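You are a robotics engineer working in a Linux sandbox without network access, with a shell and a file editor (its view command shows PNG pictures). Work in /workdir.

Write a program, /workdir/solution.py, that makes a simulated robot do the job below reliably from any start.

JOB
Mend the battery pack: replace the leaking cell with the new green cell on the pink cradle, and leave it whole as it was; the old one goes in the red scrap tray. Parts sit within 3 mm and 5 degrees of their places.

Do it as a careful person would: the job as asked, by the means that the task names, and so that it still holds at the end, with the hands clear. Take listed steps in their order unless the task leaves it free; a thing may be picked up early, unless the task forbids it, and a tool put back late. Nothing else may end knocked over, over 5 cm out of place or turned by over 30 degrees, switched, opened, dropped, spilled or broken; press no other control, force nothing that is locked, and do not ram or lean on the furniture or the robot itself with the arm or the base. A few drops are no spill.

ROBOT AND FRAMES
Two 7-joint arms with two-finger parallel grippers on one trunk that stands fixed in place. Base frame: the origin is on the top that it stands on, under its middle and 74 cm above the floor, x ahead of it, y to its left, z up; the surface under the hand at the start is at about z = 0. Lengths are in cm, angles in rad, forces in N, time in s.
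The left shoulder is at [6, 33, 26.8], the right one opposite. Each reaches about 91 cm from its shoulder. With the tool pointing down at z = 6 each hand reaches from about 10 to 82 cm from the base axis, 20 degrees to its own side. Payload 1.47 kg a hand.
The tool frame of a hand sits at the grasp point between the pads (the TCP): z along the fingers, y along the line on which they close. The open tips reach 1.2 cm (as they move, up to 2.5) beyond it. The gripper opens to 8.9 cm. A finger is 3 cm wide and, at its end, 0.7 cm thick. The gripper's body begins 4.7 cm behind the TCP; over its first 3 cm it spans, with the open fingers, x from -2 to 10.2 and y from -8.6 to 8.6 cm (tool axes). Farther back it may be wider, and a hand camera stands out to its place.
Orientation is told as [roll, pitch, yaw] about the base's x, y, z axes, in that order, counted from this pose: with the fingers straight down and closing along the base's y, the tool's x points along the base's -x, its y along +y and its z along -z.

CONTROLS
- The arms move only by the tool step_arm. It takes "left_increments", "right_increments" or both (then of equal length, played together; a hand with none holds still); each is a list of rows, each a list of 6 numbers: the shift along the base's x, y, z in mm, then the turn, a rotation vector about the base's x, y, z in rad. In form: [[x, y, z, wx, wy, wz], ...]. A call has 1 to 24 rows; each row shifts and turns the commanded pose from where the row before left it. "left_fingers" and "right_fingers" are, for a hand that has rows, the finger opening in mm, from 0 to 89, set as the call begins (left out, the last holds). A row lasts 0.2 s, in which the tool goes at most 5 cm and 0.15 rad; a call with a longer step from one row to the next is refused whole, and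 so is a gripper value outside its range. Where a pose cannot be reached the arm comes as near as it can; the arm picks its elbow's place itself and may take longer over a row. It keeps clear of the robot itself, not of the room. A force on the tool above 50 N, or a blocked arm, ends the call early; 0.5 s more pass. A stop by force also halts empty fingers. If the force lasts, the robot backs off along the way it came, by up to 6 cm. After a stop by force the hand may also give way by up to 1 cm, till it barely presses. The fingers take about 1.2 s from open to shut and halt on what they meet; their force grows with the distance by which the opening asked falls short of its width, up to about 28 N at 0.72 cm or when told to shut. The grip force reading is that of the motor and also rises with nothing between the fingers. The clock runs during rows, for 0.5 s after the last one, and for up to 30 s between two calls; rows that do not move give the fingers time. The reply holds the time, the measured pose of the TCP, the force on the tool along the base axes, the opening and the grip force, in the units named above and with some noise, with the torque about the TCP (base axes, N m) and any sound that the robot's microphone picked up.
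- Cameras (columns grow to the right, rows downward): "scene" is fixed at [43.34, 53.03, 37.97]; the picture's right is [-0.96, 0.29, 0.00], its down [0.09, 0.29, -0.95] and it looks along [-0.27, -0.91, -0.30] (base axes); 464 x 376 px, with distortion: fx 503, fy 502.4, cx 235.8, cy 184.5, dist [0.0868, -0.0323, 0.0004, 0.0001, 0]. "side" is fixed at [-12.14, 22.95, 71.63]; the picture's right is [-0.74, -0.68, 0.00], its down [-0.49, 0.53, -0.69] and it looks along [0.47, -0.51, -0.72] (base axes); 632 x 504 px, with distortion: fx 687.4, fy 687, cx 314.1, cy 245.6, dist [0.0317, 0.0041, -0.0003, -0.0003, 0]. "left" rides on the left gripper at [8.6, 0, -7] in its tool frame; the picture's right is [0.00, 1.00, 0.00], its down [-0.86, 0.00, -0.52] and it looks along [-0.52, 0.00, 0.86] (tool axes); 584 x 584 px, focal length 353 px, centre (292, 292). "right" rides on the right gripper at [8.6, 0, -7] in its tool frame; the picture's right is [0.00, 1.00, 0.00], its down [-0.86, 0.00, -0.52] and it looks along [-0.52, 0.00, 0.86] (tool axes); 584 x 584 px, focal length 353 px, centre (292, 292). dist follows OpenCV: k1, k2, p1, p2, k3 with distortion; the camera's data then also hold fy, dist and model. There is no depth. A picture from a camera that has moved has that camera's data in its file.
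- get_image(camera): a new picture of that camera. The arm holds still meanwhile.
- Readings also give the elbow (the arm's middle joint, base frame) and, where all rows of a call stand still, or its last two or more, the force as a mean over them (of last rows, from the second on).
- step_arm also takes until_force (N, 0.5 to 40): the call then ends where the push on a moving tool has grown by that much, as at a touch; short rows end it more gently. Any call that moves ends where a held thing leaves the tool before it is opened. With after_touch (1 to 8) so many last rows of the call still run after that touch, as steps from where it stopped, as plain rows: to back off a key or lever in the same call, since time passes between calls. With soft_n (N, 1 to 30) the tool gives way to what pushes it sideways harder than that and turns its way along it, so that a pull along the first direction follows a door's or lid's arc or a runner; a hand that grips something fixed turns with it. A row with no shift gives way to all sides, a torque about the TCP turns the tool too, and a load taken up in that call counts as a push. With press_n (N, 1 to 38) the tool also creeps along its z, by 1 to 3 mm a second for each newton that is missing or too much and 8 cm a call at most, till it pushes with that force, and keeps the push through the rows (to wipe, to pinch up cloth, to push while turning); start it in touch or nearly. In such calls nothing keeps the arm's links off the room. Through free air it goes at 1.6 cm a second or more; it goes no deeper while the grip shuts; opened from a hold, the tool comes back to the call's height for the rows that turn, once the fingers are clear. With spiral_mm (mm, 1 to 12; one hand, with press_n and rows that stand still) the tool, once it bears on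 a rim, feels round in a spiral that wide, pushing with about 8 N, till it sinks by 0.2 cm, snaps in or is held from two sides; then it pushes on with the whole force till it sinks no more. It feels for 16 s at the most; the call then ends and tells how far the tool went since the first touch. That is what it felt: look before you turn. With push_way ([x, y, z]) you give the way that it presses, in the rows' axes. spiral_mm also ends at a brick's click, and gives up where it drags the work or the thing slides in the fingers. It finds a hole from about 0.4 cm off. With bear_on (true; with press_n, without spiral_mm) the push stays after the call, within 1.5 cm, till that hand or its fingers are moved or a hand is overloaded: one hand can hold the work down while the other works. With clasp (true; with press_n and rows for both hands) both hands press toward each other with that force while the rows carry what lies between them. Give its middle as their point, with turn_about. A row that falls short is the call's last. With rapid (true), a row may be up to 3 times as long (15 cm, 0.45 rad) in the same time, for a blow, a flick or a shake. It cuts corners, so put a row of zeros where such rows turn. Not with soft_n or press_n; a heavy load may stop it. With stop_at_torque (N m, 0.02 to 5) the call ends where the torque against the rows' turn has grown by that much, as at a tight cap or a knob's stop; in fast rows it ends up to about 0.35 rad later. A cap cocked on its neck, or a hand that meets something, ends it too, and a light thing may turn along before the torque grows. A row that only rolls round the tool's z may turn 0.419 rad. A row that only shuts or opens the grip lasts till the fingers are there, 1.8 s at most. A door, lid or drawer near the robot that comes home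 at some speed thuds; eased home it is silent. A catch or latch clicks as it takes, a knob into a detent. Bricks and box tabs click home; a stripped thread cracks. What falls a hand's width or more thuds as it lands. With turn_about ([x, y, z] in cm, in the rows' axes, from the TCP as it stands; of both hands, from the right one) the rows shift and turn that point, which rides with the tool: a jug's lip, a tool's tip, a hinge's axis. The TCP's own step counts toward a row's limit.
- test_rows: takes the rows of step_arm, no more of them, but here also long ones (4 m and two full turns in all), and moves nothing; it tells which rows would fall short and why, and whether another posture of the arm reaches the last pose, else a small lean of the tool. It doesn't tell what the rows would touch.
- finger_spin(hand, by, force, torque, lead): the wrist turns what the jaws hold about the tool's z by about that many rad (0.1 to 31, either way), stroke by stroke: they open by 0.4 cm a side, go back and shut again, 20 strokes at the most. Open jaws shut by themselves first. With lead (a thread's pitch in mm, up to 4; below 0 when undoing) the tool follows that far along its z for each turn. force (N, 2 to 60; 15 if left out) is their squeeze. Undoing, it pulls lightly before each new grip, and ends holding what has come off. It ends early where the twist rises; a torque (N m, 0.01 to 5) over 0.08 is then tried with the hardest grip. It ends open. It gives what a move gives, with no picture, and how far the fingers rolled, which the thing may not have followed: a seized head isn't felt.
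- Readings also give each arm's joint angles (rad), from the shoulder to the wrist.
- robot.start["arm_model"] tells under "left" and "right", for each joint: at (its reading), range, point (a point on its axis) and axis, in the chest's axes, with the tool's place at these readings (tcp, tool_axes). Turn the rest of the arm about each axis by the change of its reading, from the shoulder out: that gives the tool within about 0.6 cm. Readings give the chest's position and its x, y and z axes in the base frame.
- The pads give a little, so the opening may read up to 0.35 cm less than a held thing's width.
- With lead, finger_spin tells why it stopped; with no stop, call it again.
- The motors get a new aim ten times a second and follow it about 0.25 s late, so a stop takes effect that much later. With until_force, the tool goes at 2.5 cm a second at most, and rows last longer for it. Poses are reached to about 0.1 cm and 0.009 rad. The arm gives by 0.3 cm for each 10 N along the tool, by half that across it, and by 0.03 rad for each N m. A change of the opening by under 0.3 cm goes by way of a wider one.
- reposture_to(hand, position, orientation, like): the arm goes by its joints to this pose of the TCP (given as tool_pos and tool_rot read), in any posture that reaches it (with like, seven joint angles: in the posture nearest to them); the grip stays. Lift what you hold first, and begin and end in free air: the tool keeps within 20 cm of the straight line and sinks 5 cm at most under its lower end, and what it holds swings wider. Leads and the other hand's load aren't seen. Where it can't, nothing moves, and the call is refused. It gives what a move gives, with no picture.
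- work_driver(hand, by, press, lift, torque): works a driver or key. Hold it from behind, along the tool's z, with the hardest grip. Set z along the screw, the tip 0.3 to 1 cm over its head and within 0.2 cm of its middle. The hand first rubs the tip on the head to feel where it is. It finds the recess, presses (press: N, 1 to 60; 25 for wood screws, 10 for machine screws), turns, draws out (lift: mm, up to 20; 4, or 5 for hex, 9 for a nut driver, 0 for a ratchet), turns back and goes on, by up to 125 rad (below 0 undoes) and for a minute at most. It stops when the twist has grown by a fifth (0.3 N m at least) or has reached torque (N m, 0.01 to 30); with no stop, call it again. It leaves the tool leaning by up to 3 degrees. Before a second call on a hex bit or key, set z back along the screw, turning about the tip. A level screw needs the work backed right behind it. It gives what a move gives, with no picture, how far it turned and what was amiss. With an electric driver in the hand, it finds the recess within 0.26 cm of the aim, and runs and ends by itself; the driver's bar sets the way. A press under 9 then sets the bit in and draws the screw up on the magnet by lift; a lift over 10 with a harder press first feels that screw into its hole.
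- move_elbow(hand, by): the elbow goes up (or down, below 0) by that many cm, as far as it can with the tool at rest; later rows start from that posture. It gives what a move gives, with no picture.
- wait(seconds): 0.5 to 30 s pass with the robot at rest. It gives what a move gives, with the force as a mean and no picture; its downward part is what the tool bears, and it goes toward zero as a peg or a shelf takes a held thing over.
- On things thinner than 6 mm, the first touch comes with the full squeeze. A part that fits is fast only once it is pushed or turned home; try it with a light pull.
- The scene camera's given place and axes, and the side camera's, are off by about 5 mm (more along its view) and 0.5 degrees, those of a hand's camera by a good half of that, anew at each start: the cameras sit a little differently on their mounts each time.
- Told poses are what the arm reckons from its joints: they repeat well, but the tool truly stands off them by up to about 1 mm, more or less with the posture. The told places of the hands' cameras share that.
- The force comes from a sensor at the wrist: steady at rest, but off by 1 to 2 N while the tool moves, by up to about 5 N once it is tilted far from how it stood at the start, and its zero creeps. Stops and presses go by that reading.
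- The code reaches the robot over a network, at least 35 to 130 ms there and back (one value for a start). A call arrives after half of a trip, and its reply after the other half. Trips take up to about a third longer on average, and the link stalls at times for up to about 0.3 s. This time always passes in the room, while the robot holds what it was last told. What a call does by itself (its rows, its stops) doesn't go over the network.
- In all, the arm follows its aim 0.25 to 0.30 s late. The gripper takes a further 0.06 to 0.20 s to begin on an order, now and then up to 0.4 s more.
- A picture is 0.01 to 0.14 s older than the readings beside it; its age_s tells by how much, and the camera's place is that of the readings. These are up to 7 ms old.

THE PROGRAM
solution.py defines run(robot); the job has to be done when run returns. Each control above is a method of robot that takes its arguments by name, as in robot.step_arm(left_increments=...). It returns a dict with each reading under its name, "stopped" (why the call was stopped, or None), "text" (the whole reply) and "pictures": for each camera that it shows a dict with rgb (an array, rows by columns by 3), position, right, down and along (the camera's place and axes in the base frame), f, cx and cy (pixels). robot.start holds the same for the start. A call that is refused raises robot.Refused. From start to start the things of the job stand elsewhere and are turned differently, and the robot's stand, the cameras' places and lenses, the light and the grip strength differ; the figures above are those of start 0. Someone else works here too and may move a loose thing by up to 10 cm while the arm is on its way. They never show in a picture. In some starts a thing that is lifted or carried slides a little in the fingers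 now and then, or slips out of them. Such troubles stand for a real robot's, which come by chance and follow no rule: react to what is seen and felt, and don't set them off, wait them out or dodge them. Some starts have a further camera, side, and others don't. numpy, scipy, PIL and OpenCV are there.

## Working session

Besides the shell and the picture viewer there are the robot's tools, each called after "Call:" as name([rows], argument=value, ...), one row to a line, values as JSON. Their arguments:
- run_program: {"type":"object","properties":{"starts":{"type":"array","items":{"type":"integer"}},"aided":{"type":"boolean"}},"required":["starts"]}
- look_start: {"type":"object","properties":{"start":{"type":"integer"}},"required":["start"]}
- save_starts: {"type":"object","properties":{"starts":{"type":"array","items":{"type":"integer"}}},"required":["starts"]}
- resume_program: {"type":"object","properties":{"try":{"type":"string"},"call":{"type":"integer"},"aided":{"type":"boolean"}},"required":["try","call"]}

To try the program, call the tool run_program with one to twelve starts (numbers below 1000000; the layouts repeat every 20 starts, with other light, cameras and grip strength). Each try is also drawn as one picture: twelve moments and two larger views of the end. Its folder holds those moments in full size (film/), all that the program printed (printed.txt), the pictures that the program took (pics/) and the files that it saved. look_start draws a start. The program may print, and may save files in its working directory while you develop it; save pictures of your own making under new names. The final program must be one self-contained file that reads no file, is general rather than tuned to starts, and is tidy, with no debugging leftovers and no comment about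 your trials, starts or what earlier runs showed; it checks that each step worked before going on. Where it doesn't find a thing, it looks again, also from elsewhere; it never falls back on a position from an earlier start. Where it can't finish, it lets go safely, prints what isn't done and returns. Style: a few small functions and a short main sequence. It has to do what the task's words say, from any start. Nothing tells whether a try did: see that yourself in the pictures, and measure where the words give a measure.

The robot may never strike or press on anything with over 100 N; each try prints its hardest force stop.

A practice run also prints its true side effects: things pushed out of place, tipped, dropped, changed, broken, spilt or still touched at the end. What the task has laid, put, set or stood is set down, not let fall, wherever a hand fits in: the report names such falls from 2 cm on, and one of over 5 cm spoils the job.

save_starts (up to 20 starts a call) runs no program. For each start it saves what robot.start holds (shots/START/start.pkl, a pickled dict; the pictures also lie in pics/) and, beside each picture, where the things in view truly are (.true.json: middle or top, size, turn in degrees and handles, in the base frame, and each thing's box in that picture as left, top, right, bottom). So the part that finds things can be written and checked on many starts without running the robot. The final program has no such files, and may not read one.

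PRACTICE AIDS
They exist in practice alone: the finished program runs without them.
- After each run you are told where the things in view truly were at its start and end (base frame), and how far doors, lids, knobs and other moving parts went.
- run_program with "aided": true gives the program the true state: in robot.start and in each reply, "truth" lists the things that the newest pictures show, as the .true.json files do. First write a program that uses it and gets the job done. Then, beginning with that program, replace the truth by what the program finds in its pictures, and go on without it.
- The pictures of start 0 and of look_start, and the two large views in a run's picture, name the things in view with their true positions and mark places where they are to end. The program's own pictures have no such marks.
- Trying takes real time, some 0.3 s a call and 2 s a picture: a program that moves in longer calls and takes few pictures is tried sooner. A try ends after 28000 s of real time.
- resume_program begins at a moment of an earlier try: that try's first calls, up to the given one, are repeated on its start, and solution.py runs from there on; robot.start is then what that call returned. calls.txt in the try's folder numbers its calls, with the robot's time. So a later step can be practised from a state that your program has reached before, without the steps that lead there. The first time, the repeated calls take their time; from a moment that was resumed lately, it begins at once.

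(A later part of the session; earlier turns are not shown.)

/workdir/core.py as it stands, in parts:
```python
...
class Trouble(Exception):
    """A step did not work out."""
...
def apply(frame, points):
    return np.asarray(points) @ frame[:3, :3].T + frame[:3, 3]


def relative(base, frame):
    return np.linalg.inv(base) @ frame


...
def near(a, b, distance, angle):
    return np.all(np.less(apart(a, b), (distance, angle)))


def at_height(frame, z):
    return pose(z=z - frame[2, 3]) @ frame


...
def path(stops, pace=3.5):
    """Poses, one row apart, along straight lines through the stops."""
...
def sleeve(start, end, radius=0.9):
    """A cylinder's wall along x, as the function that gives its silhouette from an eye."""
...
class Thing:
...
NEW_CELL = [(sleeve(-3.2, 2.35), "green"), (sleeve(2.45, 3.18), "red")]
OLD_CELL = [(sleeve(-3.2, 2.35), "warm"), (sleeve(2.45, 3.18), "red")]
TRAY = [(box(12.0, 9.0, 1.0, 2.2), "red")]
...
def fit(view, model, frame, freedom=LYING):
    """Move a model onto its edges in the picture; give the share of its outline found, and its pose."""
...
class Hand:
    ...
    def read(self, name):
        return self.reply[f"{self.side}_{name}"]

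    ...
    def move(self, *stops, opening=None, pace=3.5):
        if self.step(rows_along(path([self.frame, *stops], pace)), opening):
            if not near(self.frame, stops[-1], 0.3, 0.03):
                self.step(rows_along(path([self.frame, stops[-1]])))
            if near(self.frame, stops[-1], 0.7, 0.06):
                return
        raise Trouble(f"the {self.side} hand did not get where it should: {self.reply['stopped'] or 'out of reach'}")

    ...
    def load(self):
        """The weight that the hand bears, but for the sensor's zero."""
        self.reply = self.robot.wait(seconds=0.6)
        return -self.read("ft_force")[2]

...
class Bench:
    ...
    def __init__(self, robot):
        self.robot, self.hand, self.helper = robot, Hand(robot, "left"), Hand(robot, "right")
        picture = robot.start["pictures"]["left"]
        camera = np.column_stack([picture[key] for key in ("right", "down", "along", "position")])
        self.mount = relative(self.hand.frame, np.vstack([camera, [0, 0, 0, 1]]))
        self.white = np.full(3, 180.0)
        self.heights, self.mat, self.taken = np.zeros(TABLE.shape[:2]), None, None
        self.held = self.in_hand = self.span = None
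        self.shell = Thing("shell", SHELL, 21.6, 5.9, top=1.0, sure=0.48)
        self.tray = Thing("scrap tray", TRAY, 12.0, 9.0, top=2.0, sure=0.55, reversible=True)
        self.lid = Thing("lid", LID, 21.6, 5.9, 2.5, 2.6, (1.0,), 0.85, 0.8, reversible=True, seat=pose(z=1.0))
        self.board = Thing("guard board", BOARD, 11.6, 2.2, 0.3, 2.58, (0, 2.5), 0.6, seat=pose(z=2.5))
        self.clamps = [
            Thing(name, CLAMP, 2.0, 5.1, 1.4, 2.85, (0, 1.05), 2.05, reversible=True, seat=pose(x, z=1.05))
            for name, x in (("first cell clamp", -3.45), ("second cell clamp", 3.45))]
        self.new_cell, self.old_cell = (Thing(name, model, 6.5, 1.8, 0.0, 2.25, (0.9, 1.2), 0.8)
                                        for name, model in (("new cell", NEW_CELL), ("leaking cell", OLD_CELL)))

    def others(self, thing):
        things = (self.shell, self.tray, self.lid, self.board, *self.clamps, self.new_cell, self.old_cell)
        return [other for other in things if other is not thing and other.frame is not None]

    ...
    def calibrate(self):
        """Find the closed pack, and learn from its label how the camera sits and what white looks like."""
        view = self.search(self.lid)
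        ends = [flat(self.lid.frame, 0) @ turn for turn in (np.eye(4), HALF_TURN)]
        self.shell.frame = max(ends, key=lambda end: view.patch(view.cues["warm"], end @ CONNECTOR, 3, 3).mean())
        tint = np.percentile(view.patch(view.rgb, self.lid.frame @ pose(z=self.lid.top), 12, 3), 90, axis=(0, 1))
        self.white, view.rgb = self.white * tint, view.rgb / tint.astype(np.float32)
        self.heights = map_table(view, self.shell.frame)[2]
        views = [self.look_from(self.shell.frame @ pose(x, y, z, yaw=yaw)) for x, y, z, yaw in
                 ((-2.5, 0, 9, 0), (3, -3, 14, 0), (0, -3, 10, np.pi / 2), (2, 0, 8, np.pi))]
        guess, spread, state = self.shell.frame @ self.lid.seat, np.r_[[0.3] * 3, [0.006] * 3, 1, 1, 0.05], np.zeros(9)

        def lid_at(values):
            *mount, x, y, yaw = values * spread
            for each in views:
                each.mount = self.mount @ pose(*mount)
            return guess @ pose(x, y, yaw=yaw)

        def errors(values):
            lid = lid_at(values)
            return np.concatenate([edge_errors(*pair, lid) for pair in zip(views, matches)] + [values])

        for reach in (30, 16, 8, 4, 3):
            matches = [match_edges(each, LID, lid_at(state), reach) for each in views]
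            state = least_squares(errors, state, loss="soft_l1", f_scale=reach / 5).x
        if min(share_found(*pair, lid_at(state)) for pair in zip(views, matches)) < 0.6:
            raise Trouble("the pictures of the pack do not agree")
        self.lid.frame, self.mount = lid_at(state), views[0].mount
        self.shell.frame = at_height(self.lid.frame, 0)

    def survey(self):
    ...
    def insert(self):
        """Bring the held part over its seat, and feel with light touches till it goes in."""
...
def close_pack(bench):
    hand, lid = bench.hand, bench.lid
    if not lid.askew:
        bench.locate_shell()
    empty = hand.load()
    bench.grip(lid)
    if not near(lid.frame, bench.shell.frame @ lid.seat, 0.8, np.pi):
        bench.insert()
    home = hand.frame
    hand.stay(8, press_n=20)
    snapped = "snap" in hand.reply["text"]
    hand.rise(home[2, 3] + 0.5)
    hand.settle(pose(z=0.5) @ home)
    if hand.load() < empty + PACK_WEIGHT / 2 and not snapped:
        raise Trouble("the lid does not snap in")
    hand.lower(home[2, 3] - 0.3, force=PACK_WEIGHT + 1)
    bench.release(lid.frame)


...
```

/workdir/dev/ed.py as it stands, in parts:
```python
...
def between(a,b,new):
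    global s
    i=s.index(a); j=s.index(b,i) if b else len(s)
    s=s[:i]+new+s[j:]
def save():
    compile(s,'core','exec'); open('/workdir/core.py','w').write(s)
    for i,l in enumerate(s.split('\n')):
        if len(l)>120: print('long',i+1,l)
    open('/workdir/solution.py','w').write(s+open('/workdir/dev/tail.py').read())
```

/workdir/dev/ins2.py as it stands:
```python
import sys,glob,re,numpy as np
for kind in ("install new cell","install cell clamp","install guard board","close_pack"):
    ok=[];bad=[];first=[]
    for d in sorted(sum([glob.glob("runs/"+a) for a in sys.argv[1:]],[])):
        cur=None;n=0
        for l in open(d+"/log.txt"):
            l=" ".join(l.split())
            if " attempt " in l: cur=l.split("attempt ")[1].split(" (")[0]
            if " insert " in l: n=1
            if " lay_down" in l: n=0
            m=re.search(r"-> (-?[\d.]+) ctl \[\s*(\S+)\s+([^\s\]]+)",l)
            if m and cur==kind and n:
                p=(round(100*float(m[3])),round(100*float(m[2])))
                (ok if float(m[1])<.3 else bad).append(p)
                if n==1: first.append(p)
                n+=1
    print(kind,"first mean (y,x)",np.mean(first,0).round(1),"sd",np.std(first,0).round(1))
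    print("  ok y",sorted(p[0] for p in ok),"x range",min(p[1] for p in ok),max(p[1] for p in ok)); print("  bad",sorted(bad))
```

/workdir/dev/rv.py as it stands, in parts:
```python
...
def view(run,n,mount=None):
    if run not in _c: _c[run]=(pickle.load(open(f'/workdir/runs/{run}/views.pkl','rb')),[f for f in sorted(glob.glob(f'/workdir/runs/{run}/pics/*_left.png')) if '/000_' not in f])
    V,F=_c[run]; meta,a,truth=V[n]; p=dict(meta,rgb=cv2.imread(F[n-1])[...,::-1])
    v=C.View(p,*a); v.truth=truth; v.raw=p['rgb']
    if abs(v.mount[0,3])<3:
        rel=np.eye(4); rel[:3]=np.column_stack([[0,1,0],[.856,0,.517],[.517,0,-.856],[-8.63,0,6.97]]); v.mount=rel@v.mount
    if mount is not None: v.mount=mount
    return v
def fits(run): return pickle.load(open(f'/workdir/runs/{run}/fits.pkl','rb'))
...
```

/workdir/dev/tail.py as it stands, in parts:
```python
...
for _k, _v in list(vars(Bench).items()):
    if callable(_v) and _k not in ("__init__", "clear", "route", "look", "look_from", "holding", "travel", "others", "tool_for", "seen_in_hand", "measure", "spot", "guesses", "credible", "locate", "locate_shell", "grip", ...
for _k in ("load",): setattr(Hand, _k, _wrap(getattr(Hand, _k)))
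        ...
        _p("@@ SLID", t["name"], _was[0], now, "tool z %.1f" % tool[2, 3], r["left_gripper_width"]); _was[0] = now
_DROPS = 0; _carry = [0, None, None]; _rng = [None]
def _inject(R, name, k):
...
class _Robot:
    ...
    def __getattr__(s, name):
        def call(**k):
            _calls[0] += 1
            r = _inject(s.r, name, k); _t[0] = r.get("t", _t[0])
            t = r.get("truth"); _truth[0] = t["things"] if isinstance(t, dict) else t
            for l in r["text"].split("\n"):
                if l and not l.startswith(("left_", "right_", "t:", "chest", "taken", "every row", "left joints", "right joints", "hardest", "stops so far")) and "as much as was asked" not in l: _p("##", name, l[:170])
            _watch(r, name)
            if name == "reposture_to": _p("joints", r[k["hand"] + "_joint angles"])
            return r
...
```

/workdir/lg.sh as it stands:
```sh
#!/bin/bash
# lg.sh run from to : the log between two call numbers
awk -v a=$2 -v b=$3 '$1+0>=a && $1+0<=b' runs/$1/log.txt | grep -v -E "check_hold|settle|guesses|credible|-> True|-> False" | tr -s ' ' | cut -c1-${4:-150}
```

```bash
cd /workdir && sed -i 's/"__init__", "clear", "route"/"__init__", "height_at", "clear", "route"/' dev/tail.py && python3 - <<'E'
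import glob,re
for f in glob.glob('runs/016_*/log.txt'):
    L=open(f).read().split('\n'); out=[]; skip=False
    for l in L:
        if ' height_at' in l: skip=True; continue
        if skip:
            if not re.match(r'\s*\d+\s+\d+ ',l): continue
            if '->' in l and skip is True: skip=2; continue
            skip=False
        if not re.match(r'\s*\d+\s+\d+ ',l): continue
        if '## test_rows' in l: continue
        out.append(l)
    open(f,'w').write('\n'.join(out)+'\n'); print(f,len(L),len(out))
E
sed -i 's/if l and not l.startswith/if name != "test_rows" and l and not l.startswith/' dev/tail.py
sed -i 's/if " insert " in l: n=1/if " insert" in l: n=1/' dev/ins2.py
./lg.sh 016_start49 100 165 | head -70
```

```text
runs/016_start43/log.txt 6846 189
runs/016_start28/log.txt 6190 189
runs/016_start59/log.txt 7258 189
runs/016_start44/log.txt 6276 189
runs/016_start57/log.txt 6258 199
runs/016_start58/log.txt 6124 189
runs/016_start49/log.txt 10430 239
runs/016_start41/log.txt 10281 245
runs/016_start54/log.txt 6600 197
runs/016_start47/log.txt 6305 196
runs/016_start46/log.txt 6549 202
runs/016_start56/log.txt 7690 219
102 128 fit v17 clamp 0.91 (18.34 -19.43 1.05|0.000 0.000 1.562) err [ 0.04 0.07 -0.05] yaw -90.0 tilt 0
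102 128 pinch first cell clamp (0.00 0.00 2.85|0.000 0.000 0.000) 5.10
107 134 fit v18 clamp 0.68 (18.32 -19.45 1.05|0.002 -0.000 1.565) err [ 0.03 0.05 -0.05] yaw -90.0 tilt 0 dx -0.02
107 134 in_hand (0.04 0.00 -2.89|0.000 0.002 0.000) 5.08
107 134 lay_down 
110 136 free_spot False
110 136 -> (32.20 -25.00 0.00|0.000 0.000 -0.003)
112 139 touch_down (32.20 -25.00 0.00|0.000 0.000 -0.003)
113 144 -> -0.01 ctl [-0.01 -0.11]
113 144 release (32.20 -25.00 0.00|0.000 0.000 -0.003)
115 147 attempt lay_aside second cell clamp
117 150 @@ MOVED battery pack lid [ 26.6 -18.5 1.3] [ 25.2 -15.9 1.3] -90.0 0
119 151 fit v19 clamp 0.92 (18.32 -12.52 1.05|0.000 0.000 1.562) err [ 0.02 -0.02 -0.05] yaw -90.0 tilt 0
119 151 pinch second cell clamp (0.00 0.00 2.85|0.000 0.000 0.000) 5.10
123 157 @@ MOVED battery pack lid [ 25.2 -15.9 1.3] [ 24.9 -15.9 1.6] -90.0 8
124 157 fit v20 clamp 0.67 (18.35 -12.74 1.18|-0.003 0.002 1.562) err [ 0.05 -0.14 0.08] yaw -91.0 tilt 0 dx -0.15
124 157 in_hand (-0.10 0.00 -2.81|-0.000 0.000 0.000) 5.08
124 157 lay_down 
127 159 free_spot False
127 159 -> (26.20 -2.00 0.00|0.000 0.000 -0.003)
129 163 touch_down (26.20 -2.00 0.00|0.000 0.000 -0.003)
130 166 @@ MOVED battery pack lid [ 24.9 -15.9 1.6] [ 25.1 -16. 1.3] -90.0 0
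130 166 -> 1.93 ctl [ 0.14 -0.03]
130 166 free_spot [[False False False ... False False False]
130 166 -> (28.00 2.00 0.00|0.000 0.000 1.568)
133 171 touch_down (28.00 2.00 0.00|0.000 0.000 1.568)
134 176 -> 0.14 ctl [ 0.08 -0.02]
134 176 release (28.00 2.00 0.00|0.000 0.000 1.568)
136 178 attempt scrap
136 178 scrapped 
136 178 search scrap tray
140 182 spot v21 scrap tray True 
140 182 fit v21 red scrap 0.91 (19.74 -38.13 0.00|0.000 0.000 -0.003) err [-0.06 0.07 0. ] yaw 0.0 tilt 0
144 186 fit v22 leaking 0.85 (16.53 -15.90 1.20|0.000 0.000 4.707) err [ 0.03 -0. 0. ] yaw -90.0 tilt 7
144 186 pinch leaking cell (0.00 0.00 2.25|0.000 0.000 3.142) 1.80
149 192 fit v23 leaking 0.55 (16.57 -15.97 1.22|0.000 -0.000 4.702) err [-0.03 -0.07 0.02] yaw -91.0 tilt 7 dx 0.07
149 192 in_hand (-0.01 0.00 -2.24|0.000 0.002 3.142) 1.8
157 197 touch_down (19.74 -38.13 1.30|-0.250 0.002 -0.000)
158 201 -> 0.05 ctl [ 0.1 -0.09]
158 201 release (19.74 -38.13 1.30|0.000 0.000 -0.000)
160 204 scrapped 
160 204 search scrap tray
164 209 spot v24 scrap tray True 
164 209 fit v24 red scrap 0.90 (19.69 -38.14 0.00|0.000 0.000 -0.005) err [-0.11 0.06 -0. ] yaw 0.0 tilt 0
164 209 attempt install new cell
```

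```bash
cd /workdir && python3 dev/ins2.py '016_*' | cut -c1-400 | head -20
```

```text
install new cell first mean (y,x) [-2.3  2.2] sd [4.8 4.2]
  ok y [-8, -7, -7, -5, -5, -3, -3, -3, 0, 3, 3, 4] x range -4 9
  bad [(-10, 0), (-4, 1), (-2, 4), (4, 4)]
install cell clamp first mean (y,x) nan sd nan
numpy/_core/fromnumeric.py:3860: RuntimeWarning: Mean of empty slice.
  return _methods._mean(a, axis=axis, dtype=dtype,
numpy/_core/_methods.py:144: RuntimeWarning: invalid value encountered in scalar divide
  ret = ret.dtype.type(ret / rcount)
numpy/_core/_methods.py:222: RuntimeWarning: Degrees of freedom <= 0 for slice
  ret = _var(a, axis=axis, dtype=dtype, out=out, ddof=ddof,
numpy/_core/_methods.py:180: RuntimeWarning: invalid value encountered in divide
  arrmean = um.true_divide(arrmean, div, out=arrmean,
numpy/_core/_methods.py:214: RuntimeWarning: invalid value encountered in scalar divide
  ret = ret.dtype.type(ret / rcount)
Traceback (most recent call last):
  File "/workdir/dev/ins2.py", line 18, in <module>
    print("  ok y",sorted(p[0] for p in ok),"x range",min(p[1] for p in ok),max(p[1] for p in ok)); print("  bad",sorted(bad))
                                                      ~~~^^^^^^^^^^^^^^^^^^
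ValueError: min() iterable argument is empty
```

```bash
cd /workdir && sed -i 's/if " attempt " in l: cur=l.split("attempt ")\[1\].split(" (")\[0\]/if " attempt " in l: cur=l.split("attempt ")[1].split(" (")[0].replace("first ","").replace("second ","")/' dev/ins2.py && python3 dev/ins2.py '016_*' 2>&1| cut -c1-400 | head -20; ./lg.sh 016_start46 30 145 | head -70
```

```text
install new cell first mean (y,x) [-2.3  2.2] sd [4.8 4.2]
  ok y [-8, -7, -7, -5, -5, -3, -3, -3, 0, 3, 3, 4] x range -4 9
  bad [(-10, 0), (-4, 1), (-2, 4), (4, 4)]
install cell clamp first mean (y,x) [-2.6  1.2] sd [2.9 3.9]
  ok y [-8, -7, -7, -6, -5, -5, -5, -4, -3, -3, -2, -2, -2, -2, -2, -2, -2, -1, -1, -1, -1, 0, 2, 5] x range -8 10
  bad [(-1, 0)]
install guard board first mean (y,x) [-2.9  0.9] sd [5.3 4.3]
  ok y [-9, -8, -7, -6, -5, -3, -2, -2, 0, 3, 4, 10] x range -3 10
  bad [(-7, -6)]
close_pack first mean (y,x) [-5.8  0.8] sd [2.9 2.5]
  ok y [-9, -9, -8, -7, -7, -7, -5, -4, -4, -3, -2, -1] x range -2 5
  bad [(-10, 1), (-9, 4)]
 41 47 attempt open_pack
 41 47 load left
 42 48 -> 0.90
 47 56 fit v10 lid 1.00 (18.33 -16.02 1.00|0.000 0.000 1.565) err [ 0.03 -0.02 0.05] yaw -90.0 tilt 0
 47 56 pinch lid (0.00 0.00 2.60|0.000 0.000 3.142) 5.90
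 52 62 fit v11 lid 0.83 (18.37 -16.04 1.02|-0.009 -0.001 1.569) err [ 0.06 -0.04 0.07] yaw -90.0 tilt 0 dx -0.02
 52 62 in_hand (0.01 0.00 -2.68|0.000 0.002 3.142) 5.89
 53 64 joints [2.192, 0.745, -2.065, 2.744, 0.492, 1.571, 1.141]
 57 72 ## step_arm heard: pop
 60 76 joints [1.974, 0.279, -2.114, 1.199, 0.269, 2.073, 1.55]
 60 76 load left
 61 78 -> 1.40
 61 78 lay_down 
 64 80 free_spot False
 64 80 -> (10.40 -14.40 0.00|0.000 0.000 1.565)
 66 82 touch_down (10.40 -14.40 0.00|0.000 0.000 1.565)
 67 87 -> 0.09 ctl [-0.01 0. ]
 67 87 release (10.40 -14.40 0.00|0.000 0.000 1.565)
 73 96 fit v12 shell 0.65 (18.32 -16.07 0.00|0.000 0.000 1.564) err [ 0.01 -0.07 -0. ] yaw -90.0 tilt 0
 73 96 attempt find_leak
 73 96 find_leak 
 77 98 attempt lay_aside guard board
 81 101 fit v14 board 0.99 (18.23 -16.03 2.50|0.000 0.000 1.564) err [ 0.03 -0.03 -0. ] yaw -90.0 tilt 0
 81 101 pinch guard board (0.00 0.00 2.58|0.000 0.000 0.000) 2.20
 86 107 fit v15 board 0.74 (18.14 -15.98 2.51|-0.007 0.000 1.565) err [0.04 0.02 0.01] yaw -90.0 tilt 0 dx 0.06
 86 107 in_hand (0.05 0.00 -2.62|-0.000 -0.002 0.000) 2.21
 86 107 lay_down 
 89 109 free_spot False
 89 109 -> (25.60 -16.00 0.00|0.000 0.000 1.564)
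 91 111 touch_down (25.60 -16.00 0.00|0.000 0.000 1.564)
 92 117 -> 0.02 ctl [ 0. -0.09]
 92 117 release (25.60 -16.00 0.00|0.000 0.000 1.564)
 94 120 attempt lay_aside first cell clamp
 98 123 fit v16 clamp 0.87 (18.11 -19.42 1.05|0.000 0.000 1.561) err [ 0.01 -0.02 -0.05] yaw -90.0 tilt 1
 98 123 pinch first cell clamp (0.00 0.00 2.85|0.000 0.000 0.000) 5.10
103 128 fit v17 clamp 0.78 (18.02 -19.41 1.07|-0.005 -0.000 1.558) err [ 0.02 -0.01 -0.03] yaw -91.0 tilt 0 dx 0.01
103 128 in_hand (-0.00 0.00 -2.87|0.000 0.004 0.000) 5.09
103 128 lay_down 
106 131 free_spot False
106 131 -> (32.40 -19.40 0.00|0.000 0.000 1.564)
108 134 touch_down (32.40 -19.40 0.00|0.000 0.000 1.564)
109 139 -> 0.01 ctl [-0.02 -0.05]
109 139 release (32.40 -19.40 0.00|0.000 0.000 1.564)
111 142 attempt lay_aside second cell clamp
115 144 fit v18 clamp 0.93 (18.07 -12.48 1.05|0.000 0.000 1.551) err [-0.03 0.02 -0.05] yaw -91.0 tilt 0
115 144 pinch second cell clamp (0.00 0.00 2.85|0.000 0.000 0.000) 5.10
120 150 fit v19 clamp 0.83 (18.08 -12.49 1.06|-0.001 0.000 1.553) err [-0.02 0.01 -0.04] yaw -91.0 tilt 0 dx -0.02
120 150 in_hand (0.00 0.00 -2.86|-0.000 0.000 0.000) 5.09
120 150 lay_down 
123 152 free_spot False
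123 152 -> (27.20 -6.20 0.00|0.000 0.000 1.564)
125 155 touch_down (27.20 -6.20 0.00|0.000 0.000 1.564)
126 160 -> 0.02 ctl [ 0.03 -0.01]
126 160 release (27.20 -6.20 0.00|0.000 0.000 1.564)
128 163 attempt scrap
128 163 scrapped 
128 163 search scrap tray
132 166 spot v20 scrap tray True 
132 166 fit v20 red scrap 0.91 (19.80 -38.25 0.00|0.000 0.000 -0.010) err [-0. -0.05 0. ] yaw 0.0 tilt 0
136 170 fit v21 leaking 0.91 (16.23 -15.92 1.20|0.000 0.000 4.697) err [-0.07 -0.02 -0. ] yaw -91.0 tilt 8
136 170 pinch leaking cell (0.00 0.00 2.25|0.000 0.000 3.142) 1.80
140 176 @@ MOVED leaking cell [ 16.6 -16. 1.2] [ 16.2 -15.9 1.2] -91.0 8
141 176 fit v22 leaking 0.61 (16.25 -15.86 1.19|0.000 0.000 4.697) err [ 0.05 0.04 -0.01] yaw -91.0 tilt 8 dx -0.04
141 176 in_hand (0.01 0.00 -2.30|0.000 0.000 3.142) 1.79
```

```bash
cd /workdir && ls runs/016_start46 && cat runs/016_start46/printed.txt | head -20; ls runs/016_start46/*.json 2>/dev/null; python3 - <<'E'
import glob,pickle
for d in sorted(glob.glob('runs/01[46]_*/views.pkl')):
    v=pickle.load(open(d,'rb')); s=[]
    for n in sorted(v):
        t=[x for x in (v[n][2] or []) if 'shell' in x['name'] and 'centre' in x]
        if t: s.append((t[0]['centre'],t[0]['yaw']))
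    print(d[5:16],s[0],s[-1])
E
```

```text
calls.txt
film
film.png
fits.pkl
log.txt
pics
printed.txt
solution.py
views.pkl
The pack is mended.
014_start20 ([28.3, -12.3, 1.5], -90.0) ([28.6, -12.6, 1.5], -90.0)
014_start22 ([28.3, -12.3, 1.5], -90.0) ([28.5, -12.5, 1.5], -89.0)
014_start23 ([18.3, -17.3, 1.5], -90.0) ([18.5, -17.5, 1.5], -89.0)
014_start24 ([28.3, -12.3, 1.5], -90.0) ([28.4, -12.6, 1.5], -91.0)
014_start26 ([18.3, -17.3, 1.5], -90.0) ([18.4, -17.3, 1.5], -90.0)
014_start27 ([28.3, -17.3, 1.5], -90.0) ([28.5, -17.5, 1.5], -90.0)
014_start28 ([23.3, -12.3, 1.5], -90.0) ([23.2, -12.4, 1.5], -90.0)
014_start30 ([23.3, -17.3, 1.5], -90.0) ([23.1, -17.5, 1.5], -90.0)
014_start31 ([28.3, -17.3, 1.5], -90.0) ([28.3, -17.7, 1.5], -91.0)
014_start32 ([28.3, -12.3, 1.5], -90.0) ([28.4, -12.6, 1.5], -90.0)
014_start33 ([23.3, -17.3, 1.5], -90.0) ([23.2, -17.7, 1.5], -91.0)
014_start35 ([28.3, -12.3, 1.5], -90.0) ([28.5, -12.5, 1.5], -89.0)
016_start28 ([23.3, -12.3, 1.5], -90.0) ([23.4, -12.3, 1.5], -90.0)
016_start41 ([18.3, -17.3, 1.5], -90.0) ([18.4, -17.3, 1.5], -90.0)
016_start43 ([18.3, -17.3, 1.5], -90.0) ([18.2, -17.3, 1.5], -90.0)
016_start44 ([28.3, -12.3, 1.5], -90.0) ([28.4, -12.2, 1.5], -89.0)
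016_start46 ([18.3, -17.3, 1.5], -90.0) ([18.0, -17.2, 1.5], -91.0)
016_start47 ([28.3, -17.3, 1.5], -90.0) ([28.3, -17.3, 1.5], -90.0)
016_start49 ([18.3, -17.3, 1.5], -90.0) ([18.1, -17.2, 1.5], -89.0)
016_start54 ([18.3, -17.3, 1.5], -90.0) ([18.4, -17.3, 1.5], -90.0)
016_start56 ([28.3, -12.3, 1.5], -90.0) ([28.5, -12.2, 1.5], -90.0)
016_start57 ([28.3, -12.3, 1.5], -90.0) ([28.3, -12.3, 1.5], -90.0)
016_start58 ([23.3, -12.3, 1.5], -90.0) ([23.3, -12.2, 1.5], -90.0)
016_start59 ([28.3, -12.3, 1.5], -90.0) ([28.4, -12.3, 1.5], -90.0)
```

```bash
cd /workdir && cat dev/refit.py; cat dev/ed.py
```

```text
import sys; sys.path.insert(0,'/workdir/dev')
from rv import *
import os,collections
class R: start={"pictures":{"left":{k:[1,0,0] for k in ("right","down","along","position")}},"left_tool_pos":[0,0,0],"left_tool_rot":[0,0,0]}
b=C.Bench(R); TH={'lid':b.lid,'clamp':b.clamps[0],'board':b.board,'green cell':b.new_cell,'leaking':b.old_cell,'red scrap':b.tray,'shell':b.shell}
mid={"shell": (-1.3, 0, 1.5), "lid": (0, 0, 1.25), "board": (0, 0, .3), "clamp": (0, 0, .7), "red scrap": (0, 0, 1.1)}
Rr=collections.defaultdict(list)
for d in sorted(glob.glob('/workdir/runs/'+sys.argv[1])):
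    run=os.path.basename(d)
    for n,name,sh,T in fits(run):
        th=TH[name]
        if sh<min(.7,th.sure): continue
        v=view(run,n); ts=[t for t in v.truth if name in t['name'] and 'centre' in t and t['tilt']<90]
        e=min([np.linalg.norm(C.apply(T,mid.get(name,(0,0,0)))-t['centre']) for t in ts]+[9])
        if abs(v.opening-th.width)<.25 and th.grasp: continue
        s,F=C.fit(v,th.model,T)
        Rr[name,e<1.2].append([s,b.credible(th,v,F) and s>th.sure])
for k,v in sorted(Rr.items()):
    v=np.array(v); print(k,len(v),'accepted',int(v[:,1].sum()),'low',np.sort(v[:,0])[:5].round(2),'med',np.median(v[:,0]).round(2))
s=open('/workdir/core.py').read()
def rep(a,b):
    global s
    assert s.count(a)>=1,a
    s=s.replace(a,b)
def between(a,b,new):
    global s
    i=s.index(a); j=s.index(b,i) if b else len(s)
    s=s[:i]+new+s[j:]
def save():
    compile(s,'core','exec'); open('/workdir/core.py','w').write(s)
    for i,l in enumerate(s.split('\n')):
        if len(l)>120: print('long',i+1,l)
    open('/workdir/solution.py','w').write(s+open('/workdir/dev/tail.py').read())
```

```bash
cd /workdir && cat > dev/zbias.py <<'E'
import sys; sys.path.insert(0,'/workdir/dev')
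from rv import *
import os,collections
data=[]
for d in sorted(glob.glob('/workdir/runs/01[456]_*')):
    run=os.path.basename(d)
    for n,name,sh,T in fits(run):
        if name not in('green cell','leaking','clamp','board','lid') or sh<.6: continue
        v=view(run,n)
        w={'clamp':5.1,'board':2.2,'lid':5.9}.get(name,1.8)
        if abs(v.opening-w-1.4)>.25: continue
        mid={"lid": (0, 0, 1.25), "board": (0, 0, .3), "clamp": (0, 0, .7)}.get(name,(0,0,0))
        ts=[t for t in v.truth if name in t['name'] and 'centre' in t]
        if not ts: continue
        t=min(ts,key=lambda t:np.linalg.norm(C.apply(T,mid)-t['centre']))
        if np.linalg.norm(C.apply(T,mid)-t['centre'])<1: data.append((name,v,T,t,mid))
np.set_printoptions(precision=2,suppress=True,linewidth=200)
def rep(name,M,free):
    E=[]
    for nm,v,T,t,mid in data:
        if nm!=name: continue
        s,F=C.fit(v,M,T,free); s0,F0=C.fit(v,M,T)
        E.append(np.r_[C.apply(F,mid)-t['centre'],s,s0,(C.apply(F0,mid)-t['centre'])[:2]])
    E=np.array(E); print(name,len(E),'med',np.median(E,0),'sd',E.std(0),'zrange',E[:,2].min().round(2),E[:,2].max().round(2),'low s0',np.sort(E[:,4])[:3])
for a,b,r in ((-3.2,3.18,.9),(-3.25,3.22,.9),(-3.25,3.22,.92),(-3.2,3.18,.92),(-3.22,3.2,.93)):
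    print(a,b,r)
    for name,cue in (('green cell','green'),('leaking','warm')):
        rep(name,[(C.sleeve(a,2.35,r),cue),(C.sleeve(2.45,b,r),'red')],C.TIPPED)
for name,M in (('clamp',C.CLAMP),('board',C.BOARD),('lid',C.LID)): rep(name,M,C.ASKEW)
E
python3 dev/zbias.py
```

```text
bash:  4544 Killed                     python3 dev/zbias.py
```

```bash
cd /workdir && cat > dev/zbias.py <<'E'
import sys; sys.path.insert(0,'/workdir/dev')
from rv import *
import os,collections
np.set_printoptions(precision=2,suppress=True,linewidth=200)
R=collections.defaultdict(list)
P=((-3.2,3.18,.9),(-3.25,3.22,.9),(-3.25,3.22,.92),(-3.2,3.18,.92),(-3.22,3.2,.93))
Ms={name:[(p,[(C.sleeve(p[0],2.35,p[2]),cue),(C.sleeve(2.45,p[1],p[2]),'red')],C.TIPPED) for p in P] for name,cue in (('green cell','green'),('leaking','warm'))}
for name,M in (('clamp',C.CLAMP),('board',C.BOARD),('lid',C.LID)): Ms[name]=[((),M,C.ASKEW)]
for d in sorted(glob.glob('/workdir/runs/01[456]_*')):
    run=os.path.basename(d)
    for n,name,sh,T in fits(run):
        if name not in Ms or sh<.6: continue
        v=view(run,n)
        w={'clamp':5.1,'board':2.2,'lid':5.9}.get(name,1.8)
        if abs(v.opening-w-1.4)>.25: continue
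        mid={"lid": (0, 0, 1.25), "board": (0, 0, .3), "clamp": (0, 0, .7)}.get(name,(0,0,0))
        ts=[t for t in v.truth if name in t['name'] and 'centre' in t]
        if not ts: continue
        t=min(ts,key=lambda t:np.linalg.norm(C.apply(T,mid)-t['centre']))
        if np.linalg.norm(C.apply(T,mid)-t['centre'])>1: continue
        for p,M,free in Ms[name]:
            s,F=C.fit(v,M,T,free); s0,F0=C.fit(v,M,T)
            R[name,p].append(np.r_[C.apply(F,mid)-t['centre'],s,s0,(C.apply(F0,mid)-t['centre'])[:2]])
for k,E in sorted(R.items()):
    E=np.array(E); print(k,len(E),'med',np.median(E,0),'sd',E.std(0)[:3],'z',E[:,2].min().round(2),E[:,2].max().round(2),'low s0',np.sort(E[:,4])[:3])
E
python3 dev/zbias.py
```

```text
('board', ()) 69 med [-0.01  0.04 -0.02  0.9   0.9  -0.01  0.02] sd [0.05 0.04 0.04] z -0.13 0.05 low s0 [0.78 0.8  0.8 ]
('clamp', ()) 139 med [ 0.    0.02 -0.04  0.91  0.92 -0.   -0.  ] sd [0.05 0.05 0.05] z -0.49 0.03 low s0 [0.79 0.82 0.83]
('green cell', (-3.25, 3.22, 0.9)) 34 med [ 0.01  0.   -0.07  0.95  0.93 -0.    0.  ] sd [0.07 0.07 0.08] z -0.2 0.13 low s0 [0.82 0.86 0.87]
('green cell', (-3.25, 3.22, 0.92)) 34 med [ 0.07  0.01 -0.33  0.95  0.91 -0.   -0.  ] sd [0.16 0.17 0.08] z -0.54 -0.17 low s0 [0.79 0.8  0.81]
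('green cell', (-3.22, 3.2, 0.93)) 34 med [ 0.1   0.01 -0.46  0.96  0.91 -0.01 -0.01] sd [0.23 0.23 0.09] z -0.69 -0.3 low s0 [0.74 0.75 0.75]
('green cell', (-3.2, 3.18, 0.9)) 34 med [ 0.01 -0.   -0.04  0.95  0.95 -0.01  0.  ] sd [0.07 0.06 0.08] z -0.17 0.14 low s0 [0.91 0.92 0.93]
('green cell', (-3.2, 3.18, 0.92)) 34 med [ 0.07  0.01 -0.3   0.95  0.94 -0.01 -0.  ] sd [0.16 0.17 0.09] z -0.56 -0.14 low s0 [0.86 0.89 0.91]
('leaking', (-3.25, 3.22, 0.9)) 51 med [ 0.02 -0.09  0.09  0.8   0.78  0.02  0.05] sd [0.05 0.11 0.2 ] z -0.4 0.38 low s0 [0.63 0.64 0.64]
('leaking', (-3.25, 3.22, 0.92)) 51 med [ 0.01  0.06 -0.14  0.8   0.78  0.01  0.03] sd [0.07 0.15 0.21] z -0.72 0.14 low s0 [0.57 0.57 0.58]
('leaking', (-3.22, 3.2, 0.93)) 51 med [ 0.01  0.14 -0.22  0.83  0.8   0.02  0.02] sd [0.08 0.17 0.22] z -0.9 0.01 low s0 [0.54 0.56 0.61]
('leaking', (-3.2, 3.18, 0.9)) 51 med [ 0.02 -0.1   0.13  0.83  0.81  0.02  0.03] sd [0.05 0.11 0.21] z -0.38 0.4 low s0 [0.64 0.67 0.71]
('leaking', (-3.2, 3.18, 0.92)) 51 med [ 0.01  0.06 -0.08  0.82  0.82  0.02  0.01] sd [0.07 0.14 0.22] z -0.67 0.19 low s0 [0.65 0.67 0.68]
('lid', ()) 89 med [ 0.01 -0.   -0.    1.    1.    0.    0.01] sd [0.05 0.04 0.04] z -0.07 0.1 low s0 [0.96 0.97 0.97]
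```

```bash
cd /workdir && sed -i 's/^_DROPS = 0/_DROPS = 2/' dev/tail.py && python3 - <<'E'
import sys; sys.path.insert(0,'/workdir/dev')
from ed import *
rep('OLD_CELL = [(sleeve(-3.2, 2.35), "warm"), (sleeve(2.45, 3.18), "red")]','OLD_CELL = [(sleeve(-3.2, 2.35, 0.92), "warm"), (sleeve(2.45, 3.18, 0.92), "red")]')
between('        self.new_cell, self.old_cell = (Thing(','\n    def others','''        self.new_cell = Thing("new cell", NEW_CELL, 6.5, 1.8, 0.0, 2.25, (0.9, 1.2), 0.8)
        self.old_cell = Thing("leaking cell", OLD_CELL, 6.5, 1.8, 0.0, 2.25, (0.9, 1.2), sure=0.58)
''')
rep('''        self.held = self.in_hand = self.span = None
''','''        self.held = self.in_hand = self.span = self.found_at = None
''')
rep('''        self.shell.frame = at_height(self.lid.frame, 0)
''','''        self.shell.frame = self.found_at = at_height(self.lid.frame, 0)
''')
rep('''        raise Trouble("the lid does not snap in")
''','''        raise Trouble("the lid does not snap in")
    if near(bench.shell.frame, bench.found_at, 1.5, 0.15):
        hand.move(bench.found_at @ relative(bench.shell.frame, hand.frame))
''')
save()
E
```

```text
(no output)
```

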